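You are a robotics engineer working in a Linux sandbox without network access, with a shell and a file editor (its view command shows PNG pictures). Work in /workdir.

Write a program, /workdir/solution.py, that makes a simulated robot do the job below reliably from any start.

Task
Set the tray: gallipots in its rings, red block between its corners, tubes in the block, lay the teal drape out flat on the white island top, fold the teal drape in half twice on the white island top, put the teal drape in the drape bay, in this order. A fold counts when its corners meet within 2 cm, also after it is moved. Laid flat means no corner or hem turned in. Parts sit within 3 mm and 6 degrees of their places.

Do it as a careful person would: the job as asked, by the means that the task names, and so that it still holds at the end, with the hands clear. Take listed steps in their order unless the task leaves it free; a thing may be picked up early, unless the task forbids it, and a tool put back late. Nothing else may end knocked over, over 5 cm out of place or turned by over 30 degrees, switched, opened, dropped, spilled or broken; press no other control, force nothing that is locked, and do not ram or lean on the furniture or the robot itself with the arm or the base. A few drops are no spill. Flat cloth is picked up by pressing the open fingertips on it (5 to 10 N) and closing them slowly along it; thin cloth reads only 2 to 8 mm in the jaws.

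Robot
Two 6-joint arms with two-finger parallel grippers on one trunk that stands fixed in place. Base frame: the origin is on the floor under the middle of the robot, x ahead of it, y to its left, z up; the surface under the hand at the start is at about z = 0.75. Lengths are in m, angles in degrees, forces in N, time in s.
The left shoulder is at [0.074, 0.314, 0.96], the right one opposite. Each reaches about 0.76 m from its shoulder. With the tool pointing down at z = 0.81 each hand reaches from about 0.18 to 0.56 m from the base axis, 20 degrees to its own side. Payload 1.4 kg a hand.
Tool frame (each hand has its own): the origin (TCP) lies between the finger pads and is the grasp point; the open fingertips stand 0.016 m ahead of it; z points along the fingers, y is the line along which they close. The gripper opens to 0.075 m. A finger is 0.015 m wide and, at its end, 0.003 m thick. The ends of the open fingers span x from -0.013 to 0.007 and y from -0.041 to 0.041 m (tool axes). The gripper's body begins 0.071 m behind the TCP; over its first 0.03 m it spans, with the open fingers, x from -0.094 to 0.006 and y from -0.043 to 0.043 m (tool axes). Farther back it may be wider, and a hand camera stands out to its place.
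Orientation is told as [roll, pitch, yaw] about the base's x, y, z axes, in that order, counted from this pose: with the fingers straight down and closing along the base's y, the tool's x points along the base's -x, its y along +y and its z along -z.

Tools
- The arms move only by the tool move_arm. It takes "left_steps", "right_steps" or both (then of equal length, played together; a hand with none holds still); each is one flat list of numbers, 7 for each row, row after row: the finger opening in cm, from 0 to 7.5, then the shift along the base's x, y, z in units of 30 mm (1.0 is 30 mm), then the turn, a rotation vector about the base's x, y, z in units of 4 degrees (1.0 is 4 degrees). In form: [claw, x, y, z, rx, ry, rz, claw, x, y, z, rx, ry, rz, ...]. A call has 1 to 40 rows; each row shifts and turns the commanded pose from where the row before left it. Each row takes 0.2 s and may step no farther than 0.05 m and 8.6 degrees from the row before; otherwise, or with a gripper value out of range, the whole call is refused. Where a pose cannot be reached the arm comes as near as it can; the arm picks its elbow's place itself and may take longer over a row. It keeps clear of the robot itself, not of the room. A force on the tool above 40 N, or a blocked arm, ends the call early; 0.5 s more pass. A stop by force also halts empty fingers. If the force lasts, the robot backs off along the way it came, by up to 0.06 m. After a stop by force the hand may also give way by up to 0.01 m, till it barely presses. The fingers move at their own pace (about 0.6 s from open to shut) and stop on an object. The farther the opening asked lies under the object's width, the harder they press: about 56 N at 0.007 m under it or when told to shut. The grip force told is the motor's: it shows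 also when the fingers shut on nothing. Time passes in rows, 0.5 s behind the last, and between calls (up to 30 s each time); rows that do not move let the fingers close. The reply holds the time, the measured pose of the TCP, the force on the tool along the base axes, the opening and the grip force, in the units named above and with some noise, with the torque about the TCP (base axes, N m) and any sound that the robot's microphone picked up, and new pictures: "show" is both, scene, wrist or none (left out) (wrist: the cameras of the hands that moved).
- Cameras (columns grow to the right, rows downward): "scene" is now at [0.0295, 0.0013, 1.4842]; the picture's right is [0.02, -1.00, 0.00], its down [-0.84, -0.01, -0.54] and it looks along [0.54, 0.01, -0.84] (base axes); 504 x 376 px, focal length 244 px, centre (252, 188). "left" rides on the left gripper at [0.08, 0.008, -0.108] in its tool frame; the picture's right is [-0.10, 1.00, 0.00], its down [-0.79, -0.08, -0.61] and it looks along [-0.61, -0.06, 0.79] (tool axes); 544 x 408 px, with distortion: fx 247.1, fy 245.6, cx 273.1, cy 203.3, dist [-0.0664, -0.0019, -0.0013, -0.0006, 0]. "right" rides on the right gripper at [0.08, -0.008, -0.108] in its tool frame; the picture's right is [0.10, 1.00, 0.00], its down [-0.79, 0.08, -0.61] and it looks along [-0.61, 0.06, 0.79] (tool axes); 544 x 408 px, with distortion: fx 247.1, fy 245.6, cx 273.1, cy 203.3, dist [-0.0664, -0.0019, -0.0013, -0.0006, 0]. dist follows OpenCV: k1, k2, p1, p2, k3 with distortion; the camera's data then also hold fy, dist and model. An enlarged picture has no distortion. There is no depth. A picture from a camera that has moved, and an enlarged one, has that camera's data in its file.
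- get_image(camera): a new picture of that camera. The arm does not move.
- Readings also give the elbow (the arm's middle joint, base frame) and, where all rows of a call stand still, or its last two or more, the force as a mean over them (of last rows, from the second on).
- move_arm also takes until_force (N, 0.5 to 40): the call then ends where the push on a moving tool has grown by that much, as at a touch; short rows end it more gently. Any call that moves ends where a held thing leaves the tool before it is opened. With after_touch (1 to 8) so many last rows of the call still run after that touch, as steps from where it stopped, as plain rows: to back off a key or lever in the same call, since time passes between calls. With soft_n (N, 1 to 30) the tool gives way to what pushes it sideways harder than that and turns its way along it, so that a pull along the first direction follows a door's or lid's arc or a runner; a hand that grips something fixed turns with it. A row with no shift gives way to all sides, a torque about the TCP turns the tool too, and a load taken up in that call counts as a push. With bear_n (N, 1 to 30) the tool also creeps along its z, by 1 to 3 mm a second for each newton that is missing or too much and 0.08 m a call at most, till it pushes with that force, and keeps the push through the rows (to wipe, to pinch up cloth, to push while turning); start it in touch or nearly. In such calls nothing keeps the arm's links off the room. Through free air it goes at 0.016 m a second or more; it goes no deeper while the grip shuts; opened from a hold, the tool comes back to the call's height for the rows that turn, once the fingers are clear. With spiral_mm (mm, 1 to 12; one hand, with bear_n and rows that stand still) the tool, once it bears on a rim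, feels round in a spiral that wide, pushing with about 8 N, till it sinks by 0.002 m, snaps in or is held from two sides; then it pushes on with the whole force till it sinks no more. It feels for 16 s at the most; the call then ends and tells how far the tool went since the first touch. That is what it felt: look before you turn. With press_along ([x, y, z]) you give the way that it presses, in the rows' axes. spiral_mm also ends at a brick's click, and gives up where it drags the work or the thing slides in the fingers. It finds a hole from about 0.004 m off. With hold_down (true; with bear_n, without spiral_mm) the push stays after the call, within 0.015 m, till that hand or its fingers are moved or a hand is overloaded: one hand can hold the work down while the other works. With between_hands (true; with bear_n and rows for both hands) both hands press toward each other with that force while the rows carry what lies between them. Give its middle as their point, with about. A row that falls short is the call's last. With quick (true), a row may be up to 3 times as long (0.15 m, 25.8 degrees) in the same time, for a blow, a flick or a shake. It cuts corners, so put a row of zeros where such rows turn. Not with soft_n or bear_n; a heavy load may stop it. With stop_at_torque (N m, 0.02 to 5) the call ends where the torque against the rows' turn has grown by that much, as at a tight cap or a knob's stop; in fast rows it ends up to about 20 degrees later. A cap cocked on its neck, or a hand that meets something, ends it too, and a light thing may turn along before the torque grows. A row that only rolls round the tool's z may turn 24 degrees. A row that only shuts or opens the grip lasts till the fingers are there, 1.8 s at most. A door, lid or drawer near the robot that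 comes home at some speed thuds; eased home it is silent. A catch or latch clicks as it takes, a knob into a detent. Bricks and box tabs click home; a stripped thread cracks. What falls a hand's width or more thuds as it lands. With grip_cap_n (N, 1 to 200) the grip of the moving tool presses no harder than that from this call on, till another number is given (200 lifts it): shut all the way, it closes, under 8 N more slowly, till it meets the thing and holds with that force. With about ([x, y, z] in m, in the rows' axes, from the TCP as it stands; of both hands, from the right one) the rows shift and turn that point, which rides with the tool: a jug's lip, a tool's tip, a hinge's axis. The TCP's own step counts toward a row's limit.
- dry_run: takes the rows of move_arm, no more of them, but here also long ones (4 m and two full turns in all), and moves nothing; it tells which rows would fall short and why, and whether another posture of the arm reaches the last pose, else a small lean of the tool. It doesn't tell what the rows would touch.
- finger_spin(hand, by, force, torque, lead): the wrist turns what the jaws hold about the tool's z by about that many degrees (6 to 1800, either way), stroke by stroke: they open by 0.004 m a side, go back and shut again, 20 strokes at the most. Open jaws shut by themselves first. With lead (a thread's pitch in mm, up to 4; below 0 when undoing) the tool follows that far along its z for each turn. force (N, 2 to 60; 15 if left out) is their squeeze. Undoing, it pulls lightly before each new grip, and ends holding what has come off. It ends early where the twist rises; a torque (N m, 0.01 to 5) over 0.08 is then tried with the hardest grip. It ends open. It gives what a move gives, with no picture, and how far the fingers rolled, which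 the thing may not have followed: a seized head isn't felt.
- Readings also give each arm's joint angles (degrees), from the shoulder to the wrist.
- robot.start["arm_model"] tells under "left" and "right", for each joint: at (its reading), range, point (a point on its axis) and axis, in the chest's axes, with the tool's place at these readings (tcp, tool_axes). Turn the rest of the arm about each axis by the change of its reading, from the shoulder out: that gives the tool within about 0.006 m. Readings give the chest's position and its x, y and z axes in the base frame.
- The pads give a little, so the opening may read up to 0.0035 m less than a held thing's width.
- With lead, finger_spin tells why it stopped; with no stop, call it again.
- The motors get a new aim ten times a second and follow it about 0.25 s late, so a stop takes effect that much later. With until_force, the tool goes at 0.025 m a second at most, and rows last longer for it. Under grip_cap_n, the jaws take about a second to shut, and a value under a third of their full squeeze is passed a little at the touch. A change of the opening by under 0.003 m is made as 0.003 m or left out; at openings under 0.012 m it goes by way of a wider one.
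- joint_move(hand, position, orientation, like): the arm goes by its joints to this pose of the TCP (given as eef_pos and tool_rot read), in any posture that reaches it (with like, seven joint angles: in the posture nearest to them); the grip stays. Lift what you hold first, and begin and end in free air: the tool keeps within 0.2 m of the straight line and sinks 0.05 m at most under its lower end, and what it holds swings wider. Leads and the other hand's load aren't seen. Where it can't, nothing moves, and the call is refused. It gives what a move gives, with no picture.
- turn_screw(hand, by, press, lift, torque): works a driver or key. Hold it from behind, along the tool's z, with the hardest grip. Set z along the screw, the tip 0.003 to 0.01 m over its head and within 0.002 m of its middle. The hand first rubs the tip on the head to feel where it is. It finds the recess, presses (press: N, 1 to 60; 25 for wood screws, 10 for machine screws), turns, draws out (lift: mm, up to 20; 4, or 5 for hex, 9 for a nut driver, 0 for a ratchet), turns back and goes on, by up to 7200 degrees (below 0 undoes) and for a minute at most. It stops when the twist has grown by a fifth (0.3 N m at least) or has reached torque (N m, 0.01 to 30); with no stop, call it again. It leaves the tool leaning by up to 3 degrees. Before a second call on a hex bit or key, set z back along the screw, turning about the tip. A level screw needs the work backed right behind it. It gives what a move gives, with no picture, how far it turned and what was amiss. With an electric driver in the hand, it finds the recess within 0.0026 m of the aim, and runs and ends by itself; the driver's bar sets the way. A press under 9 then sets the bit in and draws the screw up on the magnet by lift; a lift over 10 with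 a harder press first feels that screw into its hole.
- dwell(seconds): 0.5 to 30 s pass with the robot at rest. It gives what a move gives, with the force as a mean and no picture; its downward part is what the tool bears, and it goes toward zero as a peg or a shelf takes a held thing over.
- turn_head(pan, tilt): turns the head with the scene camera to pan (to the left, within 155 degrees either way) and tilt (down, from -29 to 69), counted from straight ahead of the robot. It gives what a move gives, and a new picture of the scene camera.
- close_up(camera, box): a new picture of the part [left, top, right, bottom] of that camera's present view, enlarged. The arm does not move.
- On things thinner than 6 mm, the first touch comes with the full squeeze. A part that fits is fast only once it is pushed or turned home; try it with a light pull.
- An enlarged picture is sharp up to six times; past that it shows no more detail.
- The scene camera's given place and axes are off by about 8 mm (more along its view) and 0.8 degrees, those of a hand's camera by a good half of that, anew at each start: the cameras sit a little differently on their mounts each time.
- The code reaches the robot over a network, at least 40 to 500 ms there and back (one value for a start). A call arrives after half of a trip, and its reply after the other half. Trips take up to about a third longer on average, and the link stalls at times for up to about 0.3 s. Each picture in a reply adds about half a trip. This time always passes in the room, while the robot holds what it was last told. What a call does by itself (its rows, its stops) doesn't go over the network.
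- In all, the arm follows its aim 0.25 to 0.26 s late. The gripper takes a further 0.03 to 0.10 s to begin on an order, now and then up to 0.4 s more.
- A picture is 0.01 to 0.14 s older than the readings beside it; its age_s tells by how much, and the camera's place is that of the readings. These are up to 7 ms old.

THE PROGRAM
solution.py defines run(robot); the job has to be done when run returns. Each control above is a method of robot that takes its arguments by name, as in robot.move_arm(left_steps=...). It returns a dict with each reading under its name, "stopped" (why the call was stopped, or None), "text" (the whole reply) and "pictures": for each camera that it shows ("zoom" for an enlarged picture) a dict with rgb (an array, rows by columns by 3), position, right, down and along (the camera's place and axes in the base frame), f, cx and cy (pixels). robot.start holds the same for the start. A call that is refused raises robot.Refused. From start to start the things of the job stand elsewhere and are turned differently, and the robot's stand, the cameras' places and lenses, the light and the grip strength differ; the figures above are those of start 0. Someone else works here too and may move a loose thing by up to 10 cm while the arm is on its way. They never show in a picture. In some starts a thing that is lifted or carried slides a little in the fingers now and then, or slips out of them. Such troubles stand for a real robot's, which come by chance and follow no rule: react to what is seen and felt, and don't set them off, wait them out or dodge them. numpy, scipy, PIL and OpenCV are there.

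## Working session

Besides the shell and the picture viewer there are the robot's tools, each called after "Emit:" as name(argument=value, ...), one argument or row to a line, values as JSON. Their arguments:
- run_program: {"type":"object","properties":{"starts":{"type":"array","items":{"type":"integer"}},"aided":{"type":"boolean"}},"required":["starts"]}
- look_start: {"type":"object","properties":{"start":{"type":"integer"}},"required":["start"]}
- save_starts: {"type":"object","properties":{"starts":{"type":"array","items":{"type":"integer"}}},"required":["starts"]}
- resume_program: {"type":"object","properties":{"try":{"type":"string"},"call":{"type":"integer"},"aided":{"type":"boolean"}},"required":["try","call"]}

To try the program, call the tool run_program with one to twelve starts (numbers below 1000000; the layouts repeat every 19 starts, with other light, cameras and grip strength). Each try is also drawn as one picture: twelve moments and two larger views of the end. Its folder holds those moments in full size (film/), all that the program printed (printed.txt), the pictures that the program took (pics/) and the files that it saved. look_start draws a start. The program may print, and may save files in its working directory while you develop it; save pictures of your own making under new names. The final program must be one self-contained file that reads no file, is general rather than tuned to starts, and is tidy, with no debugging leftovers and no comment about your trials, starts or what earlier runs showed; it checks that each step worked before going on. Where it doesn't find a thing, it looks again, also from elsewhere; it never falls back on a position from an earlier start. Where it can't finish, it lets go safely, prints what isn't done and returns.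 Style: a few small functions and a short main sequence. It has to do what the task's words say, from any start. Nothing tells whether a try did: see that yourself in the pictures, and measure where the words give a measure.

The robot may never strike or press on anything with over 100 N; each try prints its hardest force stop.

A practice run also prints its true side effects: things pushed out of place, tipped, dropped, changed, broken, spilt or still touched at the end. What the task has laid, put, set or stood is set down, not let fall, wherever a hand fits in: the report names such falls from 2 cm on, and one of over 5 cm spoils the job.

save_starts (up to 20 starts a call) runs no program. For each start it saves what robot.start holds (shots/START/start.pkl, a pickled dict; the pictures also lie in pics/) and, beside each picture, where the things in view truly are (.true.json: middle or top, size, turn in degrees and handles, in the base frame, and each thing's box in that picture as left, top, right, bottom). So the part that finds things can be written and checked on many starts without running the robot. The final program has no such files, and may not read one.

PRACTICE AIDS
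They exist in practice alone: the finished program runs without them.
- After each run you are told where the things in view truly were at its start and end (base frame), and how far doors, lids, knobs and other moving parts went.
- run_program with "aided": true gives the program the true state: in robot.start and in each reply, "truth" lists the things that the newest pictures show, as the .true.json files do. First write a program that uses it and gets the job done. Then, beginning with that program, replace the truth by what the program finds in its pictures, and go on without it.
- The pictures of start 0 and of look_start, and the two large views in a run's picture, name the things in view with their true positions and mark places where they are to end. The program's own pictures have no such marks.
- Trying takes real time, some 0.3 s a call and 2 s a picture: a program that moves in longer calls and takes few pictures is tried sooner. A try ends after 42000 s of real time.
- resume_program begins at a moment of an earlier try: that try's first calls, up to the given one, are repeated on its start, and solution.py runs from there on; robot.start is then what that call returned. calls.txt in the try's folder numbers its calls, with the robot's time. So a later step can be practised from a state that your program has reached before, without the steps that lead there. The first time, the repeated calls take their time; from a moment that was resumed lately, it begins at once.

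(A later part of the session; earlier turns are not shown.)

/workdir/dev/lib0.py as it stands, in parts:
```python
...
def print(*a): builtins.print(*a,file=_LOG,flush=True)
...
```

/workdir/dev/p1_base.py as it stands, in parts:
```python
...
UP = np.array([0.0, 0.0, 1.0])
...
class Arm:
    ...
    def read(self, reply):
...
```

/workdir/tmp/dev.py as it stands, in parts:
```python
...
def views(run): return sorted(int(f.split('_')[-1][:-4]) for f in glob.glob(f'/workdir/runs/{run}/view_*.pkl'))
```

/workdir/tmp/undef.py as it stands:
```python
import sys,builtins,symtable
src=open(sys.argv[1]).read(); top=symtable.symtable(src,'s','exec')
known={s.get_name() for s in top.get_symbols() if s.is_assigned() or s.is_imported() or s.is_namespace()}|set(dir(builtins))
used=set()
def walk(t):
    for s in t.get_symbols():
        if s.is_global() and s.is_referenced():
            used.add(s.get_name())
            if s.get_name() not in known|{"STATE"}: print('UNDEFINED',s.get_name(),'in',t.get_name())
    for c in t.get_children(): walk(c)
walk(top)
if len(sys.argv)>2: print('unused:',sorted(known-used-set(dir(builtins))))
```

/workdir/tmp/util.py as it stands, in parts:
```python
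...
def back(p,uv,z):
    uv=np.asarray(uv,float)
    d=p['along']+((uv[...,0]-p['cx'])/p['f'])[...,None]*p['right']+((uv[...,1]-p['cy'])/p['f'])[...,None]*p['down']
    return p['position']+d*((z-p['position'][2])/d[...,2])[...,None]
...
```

```bash
cd /workdir && for s in 20 21 23 26 28 29 33 35 36; do echo -n "$s: "; grep -E "PEEK|NOTE trace |traced" runs/096_start$s/log.txt | sed -n '/NOTE trace r/,$p' | tr '\n' ';' | cut -c1-400; grep -B1 "NOTE trace r" runs/096_start$s/log.txt | head -1; done; cat tmp/vm.py
```

```text
20: NOTE trace r 0.125 -24.0 54 [396, -276];NOTE trace corner [-16, -13];NOTE key traced r 0.0016;PEEKW 172;PEEK 181;NOTE trace l 0.125 30.0 54 [413, -99];NOTE trace corner [-13, -8];NOTE key traced l 0.0025;PEEKW 189;PEEK 209;PEEK 254;
PEEK 164
21: NOTE trace r 0.11 -24.0 54 [391, -303];NOTE trace corner [-8, -8];NOTE key traced r 0.0019;PEEKW 171;PEEK 180;NOTE trace l 0.11 24.0 54 [411, -129];NOTE trace corner None;NOTE key traced l 0.0027;PEEKW 188;PEEK 208;PEEK 253;
PEEK 163
23: NOTE trace r 0.125 -24.0 54 [403, -277];NOTE trace corner [-8, -8];NOTE key traced r 0.0;PEEKW 186;PEEK 191;NOTE trace r 0.125 -24.0 54 [405, -271];NOTE trace corner [-8, -10];NOTE key traced r 0.0;PEEKW 199;PEEK 204;NOTE trace r 0.125 -24.0 54 [406, -258];NOTE trace corner [-4, -14];NOTE key traced r 0.0029;PEEKW 212;PEEK 221;NOTE trace l 0.095 30.0 54 [410, -160];NOTE trace corner None;NOTE key 
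PEEK 178
26: NOTE trace r 0.095 -24.0 54 [409, -286];NOTE trace corner [-14, -13];NOTE key traced r 0.0017;PEEKW 176;PEEK 185;NOTE trace l 0.125 24.0 54 [409, -102];NOTE trace corner [-7, -10];NOTE key traced l 0.0025;PEEKW 193;PEEK 213;PEEK 259;
PEEK 168
28: NOTE trace r 0.095 -24.0 54 [400, -340];NOTE trace corner [-12, -5];NOTE key traced r 0.0025;PEEKW 181;PEEK 190;NOTE trace l 0.095 30.0 48 [407, -171];NOTE trace corner [-4, 2];NOTE key traced l 0.0;PEEKW 198;PEEK 203;NOTE trace l 0.125 -0.0 54 [408, -175];NOTE trace corner None;
PEEK 173
29: NOTE trace r 0.095 -24.0 54 [389, -295];NOTE trace corner [-7, -10];NOTE key traced r 0.0019;PEEKW 175;PEEK 184;NOTE trace l 0.095 24.0 54 [409, -133];NOTE trace corner None;NOTE key traced l 0.0031;PEEKW 192;PEEK 212;PEEK 265;
PEEK 167
33: NOTE trace r 0.095 -24.0 54 [398, -316];NOTE trace corner [-9, -4];NOTE key traced r 0.0;PEEKW 183;PEEK 188;NOTE trace r 0.095 -24.0 54 [407, -311];NOTE trace corner [-9, -6];NOTE key traced r 0.0;PEEKW 196;PEEK 201;NOTE trace r 0.095 -24.0 54 [398, -317];NOTE trace corner [-9, -7];NOTE key traced r 0.0023;PEEKW 209;PEEK 215;NOTE trace r 0.095 -24.0 54 [395, -319];NOTE trace corner [-8, -7];NOTE k
PEEK 175
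35: NOTE trace r 0.095 -30.0 48 [397, -233];NOTE trace corner [-21, -13];NOTE key traced r 0.0;PEEKW 187;PEEK 192;NOTE trace r 0.095 -24.0 54 [407, -240];NOTE trace corner [-28, -14];NOTE key traced r 0.0;PEEKW 200;PEEK 205;NOTE trace r 0.095 -18.0 54 [409, -210];NOTE trace corner [-16, -21];NOTE key traced r 0.0;PEEKW 213;PEEK 218;NOTE trace r 0.125 -30.0 48 [407, -210];NOTE trace corner [-20, -19];N
PEEK 177
36: NOTE trace r 0.125 -24.0 54 [404, -292];NOTE trace corner [1, -8];NOTE key traced r 0.0024;PEEKW 184;PEEK 193;NOTE trace l 0.125 30.0 54 [396, -123];NOTE trace corner None;NOTE key traced l 0.0024;PEEKW 201;PEEK 221;PEEK 266;
PEEK 176
# vm.py cols scale run:n run:n ... (n may be 'z' for all scene zooms after call 24, 'last')
exec(open('/workdir/tmp/dev.py').read())
cols,sc=int(sys.argv[1]),float(sys.argv[2]); ims=[]
for a in sys.argv[3:]:
    run,ns=a.split(':'); run=glob.glob(f'/workdir/runs/{run.replace("_","_start")}')[0].split('/')[-1]
    for n in ns.split(','):
        V=views(run)
        if n=='z': L=[k for k in V if k>24 and lv(run,k).d['side'] is None and lv(run,k).lens[0,0]>300]
        elif n=='w': L=[k for k in V if k>24 and lv(run,k).d['side']]
        elif n[0]=='-': L=[V[int(n)]]
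        else: L=[int(n)]
        for k in L:
            im=cv2.resize(bgr(lv(run,k)),None,fx=sc,fy=sc,interpolation=cv2.INTER_AREA); cv2.putText(im,f'{a.split(":")[0]}#{k}',(3,12),0,0.42,(0,0,255)); ims.append(im)
tile(ims,cols)
```

```bash
cd /workdir && python3 - <<'E'
exec(open('tmp/dev.py').read())
for s,n in [(21,163),(26,168),(29,167),(33,175),(35,177),(23,178)]:
    print(s,[k for k in views(f'096_start{s}') if n<=k<=n+9])
E
python3 tmp/vm.py 3 0.8 096_21:163,167,171 096_26:168,172,176 096_29:167,171,175 096_33:175,179,183
```

```text
21 [163, 167, 171, 172]
26 [168, 172, 176, 177]
29 [167, 171, 175, 176]
33 [175, 179, 183, 184]
35 [177, 183]
23 [178, 182, 186, 187]
```

View /workdir/tmp/m.png

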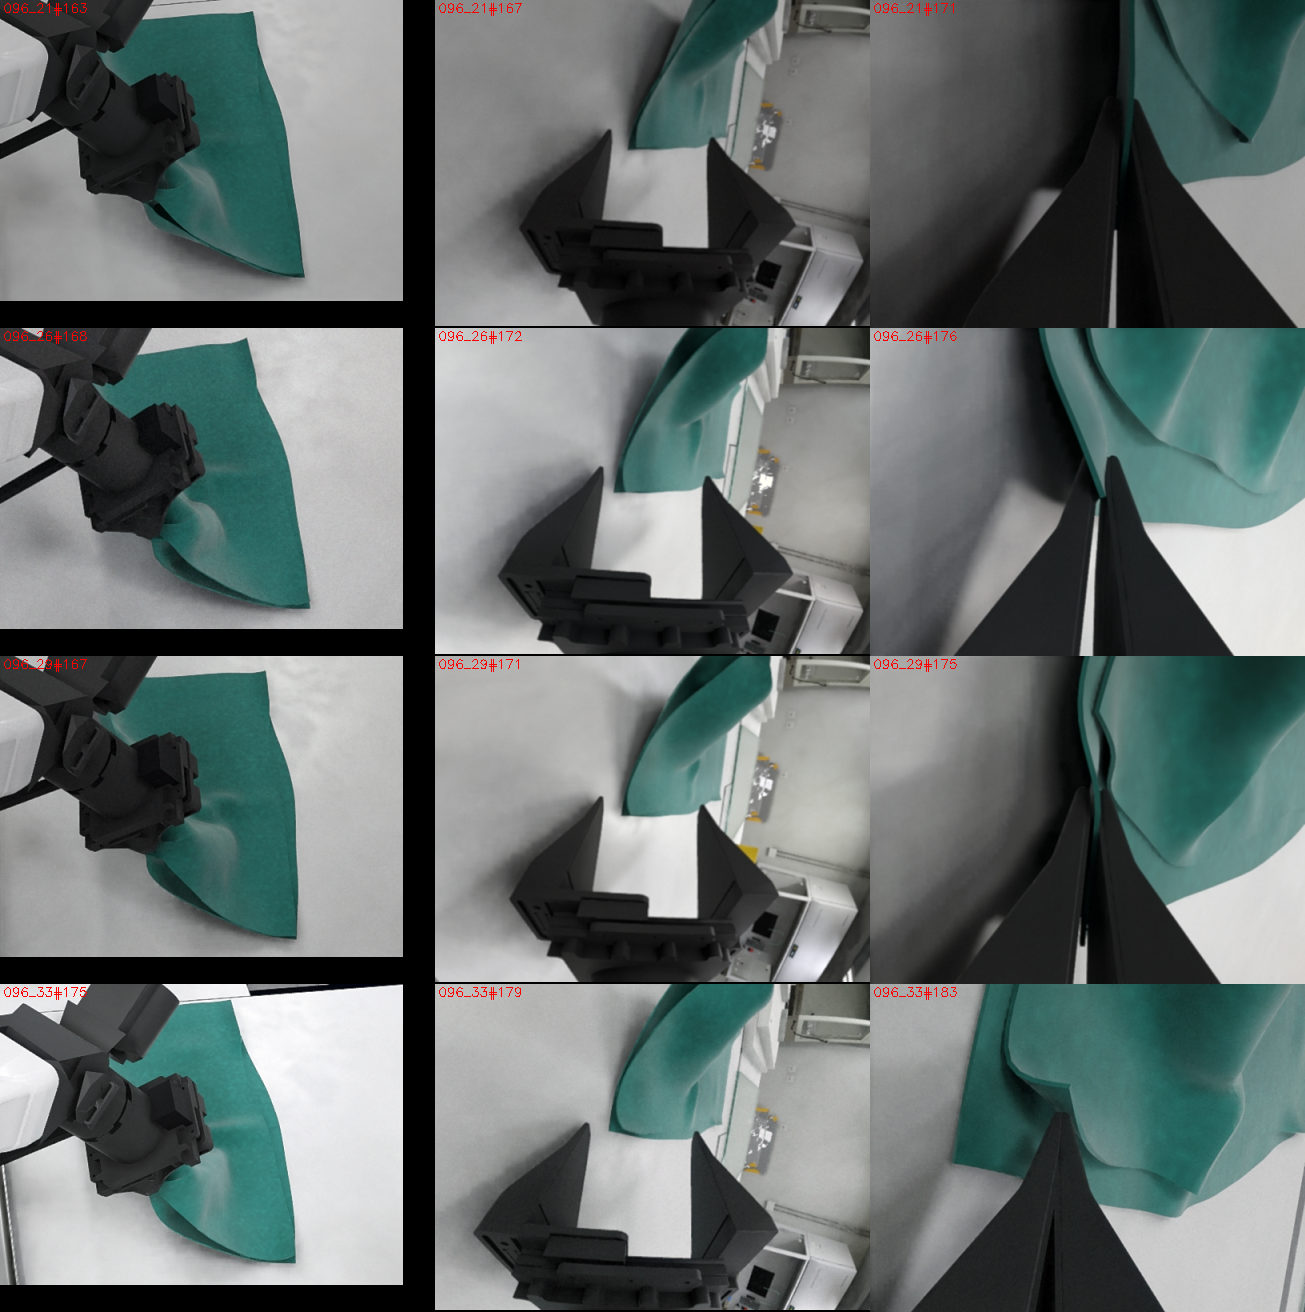

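```bash
cd /workdir && python3 tmp/vm.py 4 0.62 096_20:164,168,181,185 096_36:176,180,193,197 096_28:173,177,190,194 096_28:181,198 096_35:177,183
```

```text
(no output)
```

View /workdir/tmp/m.png

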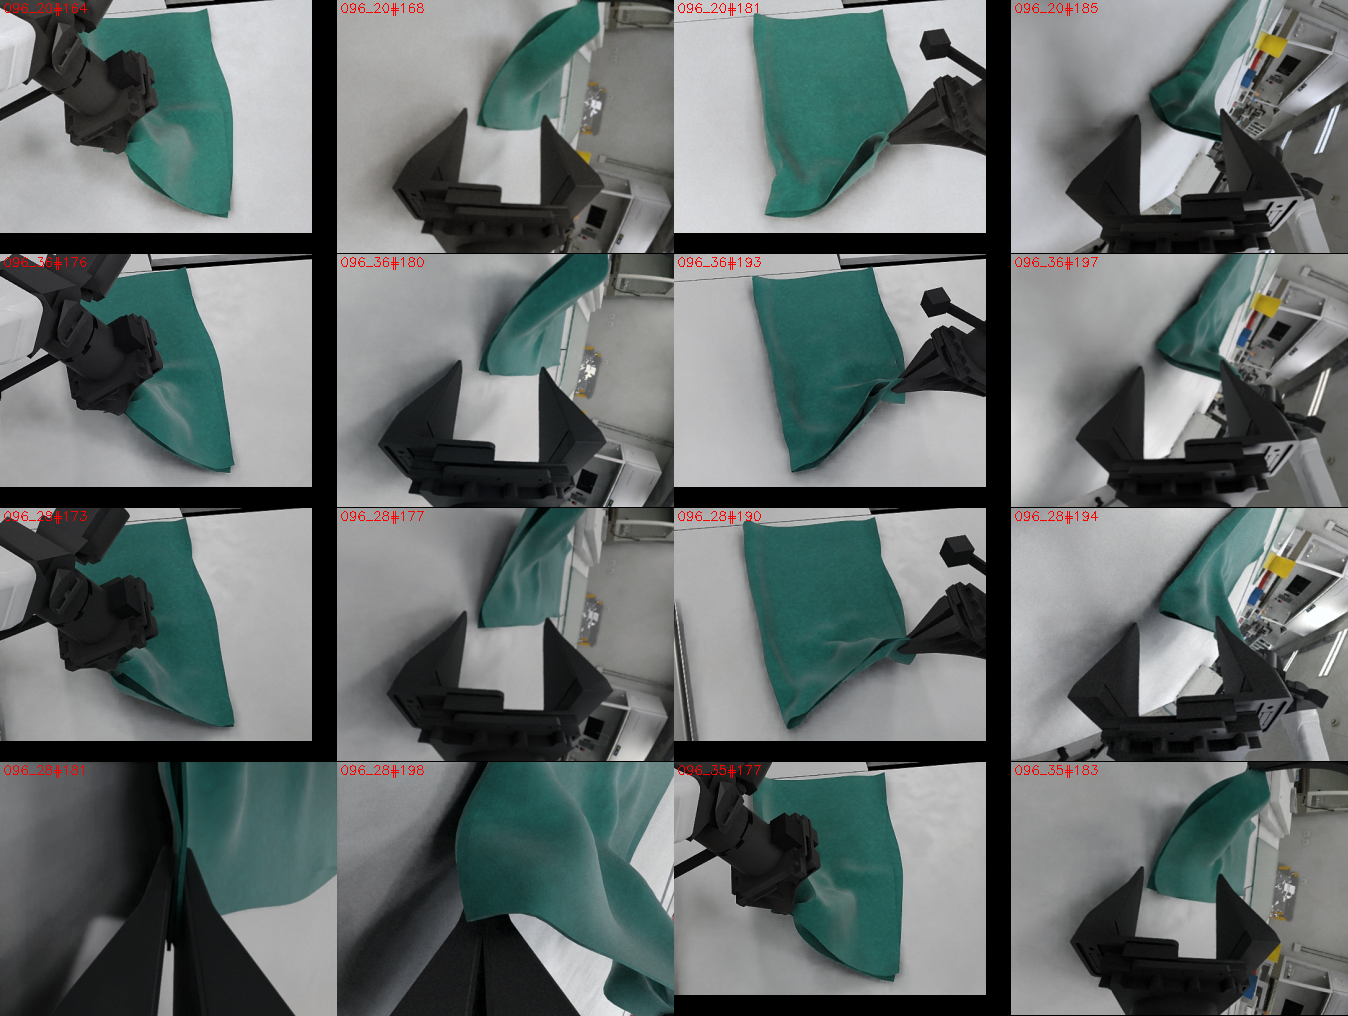

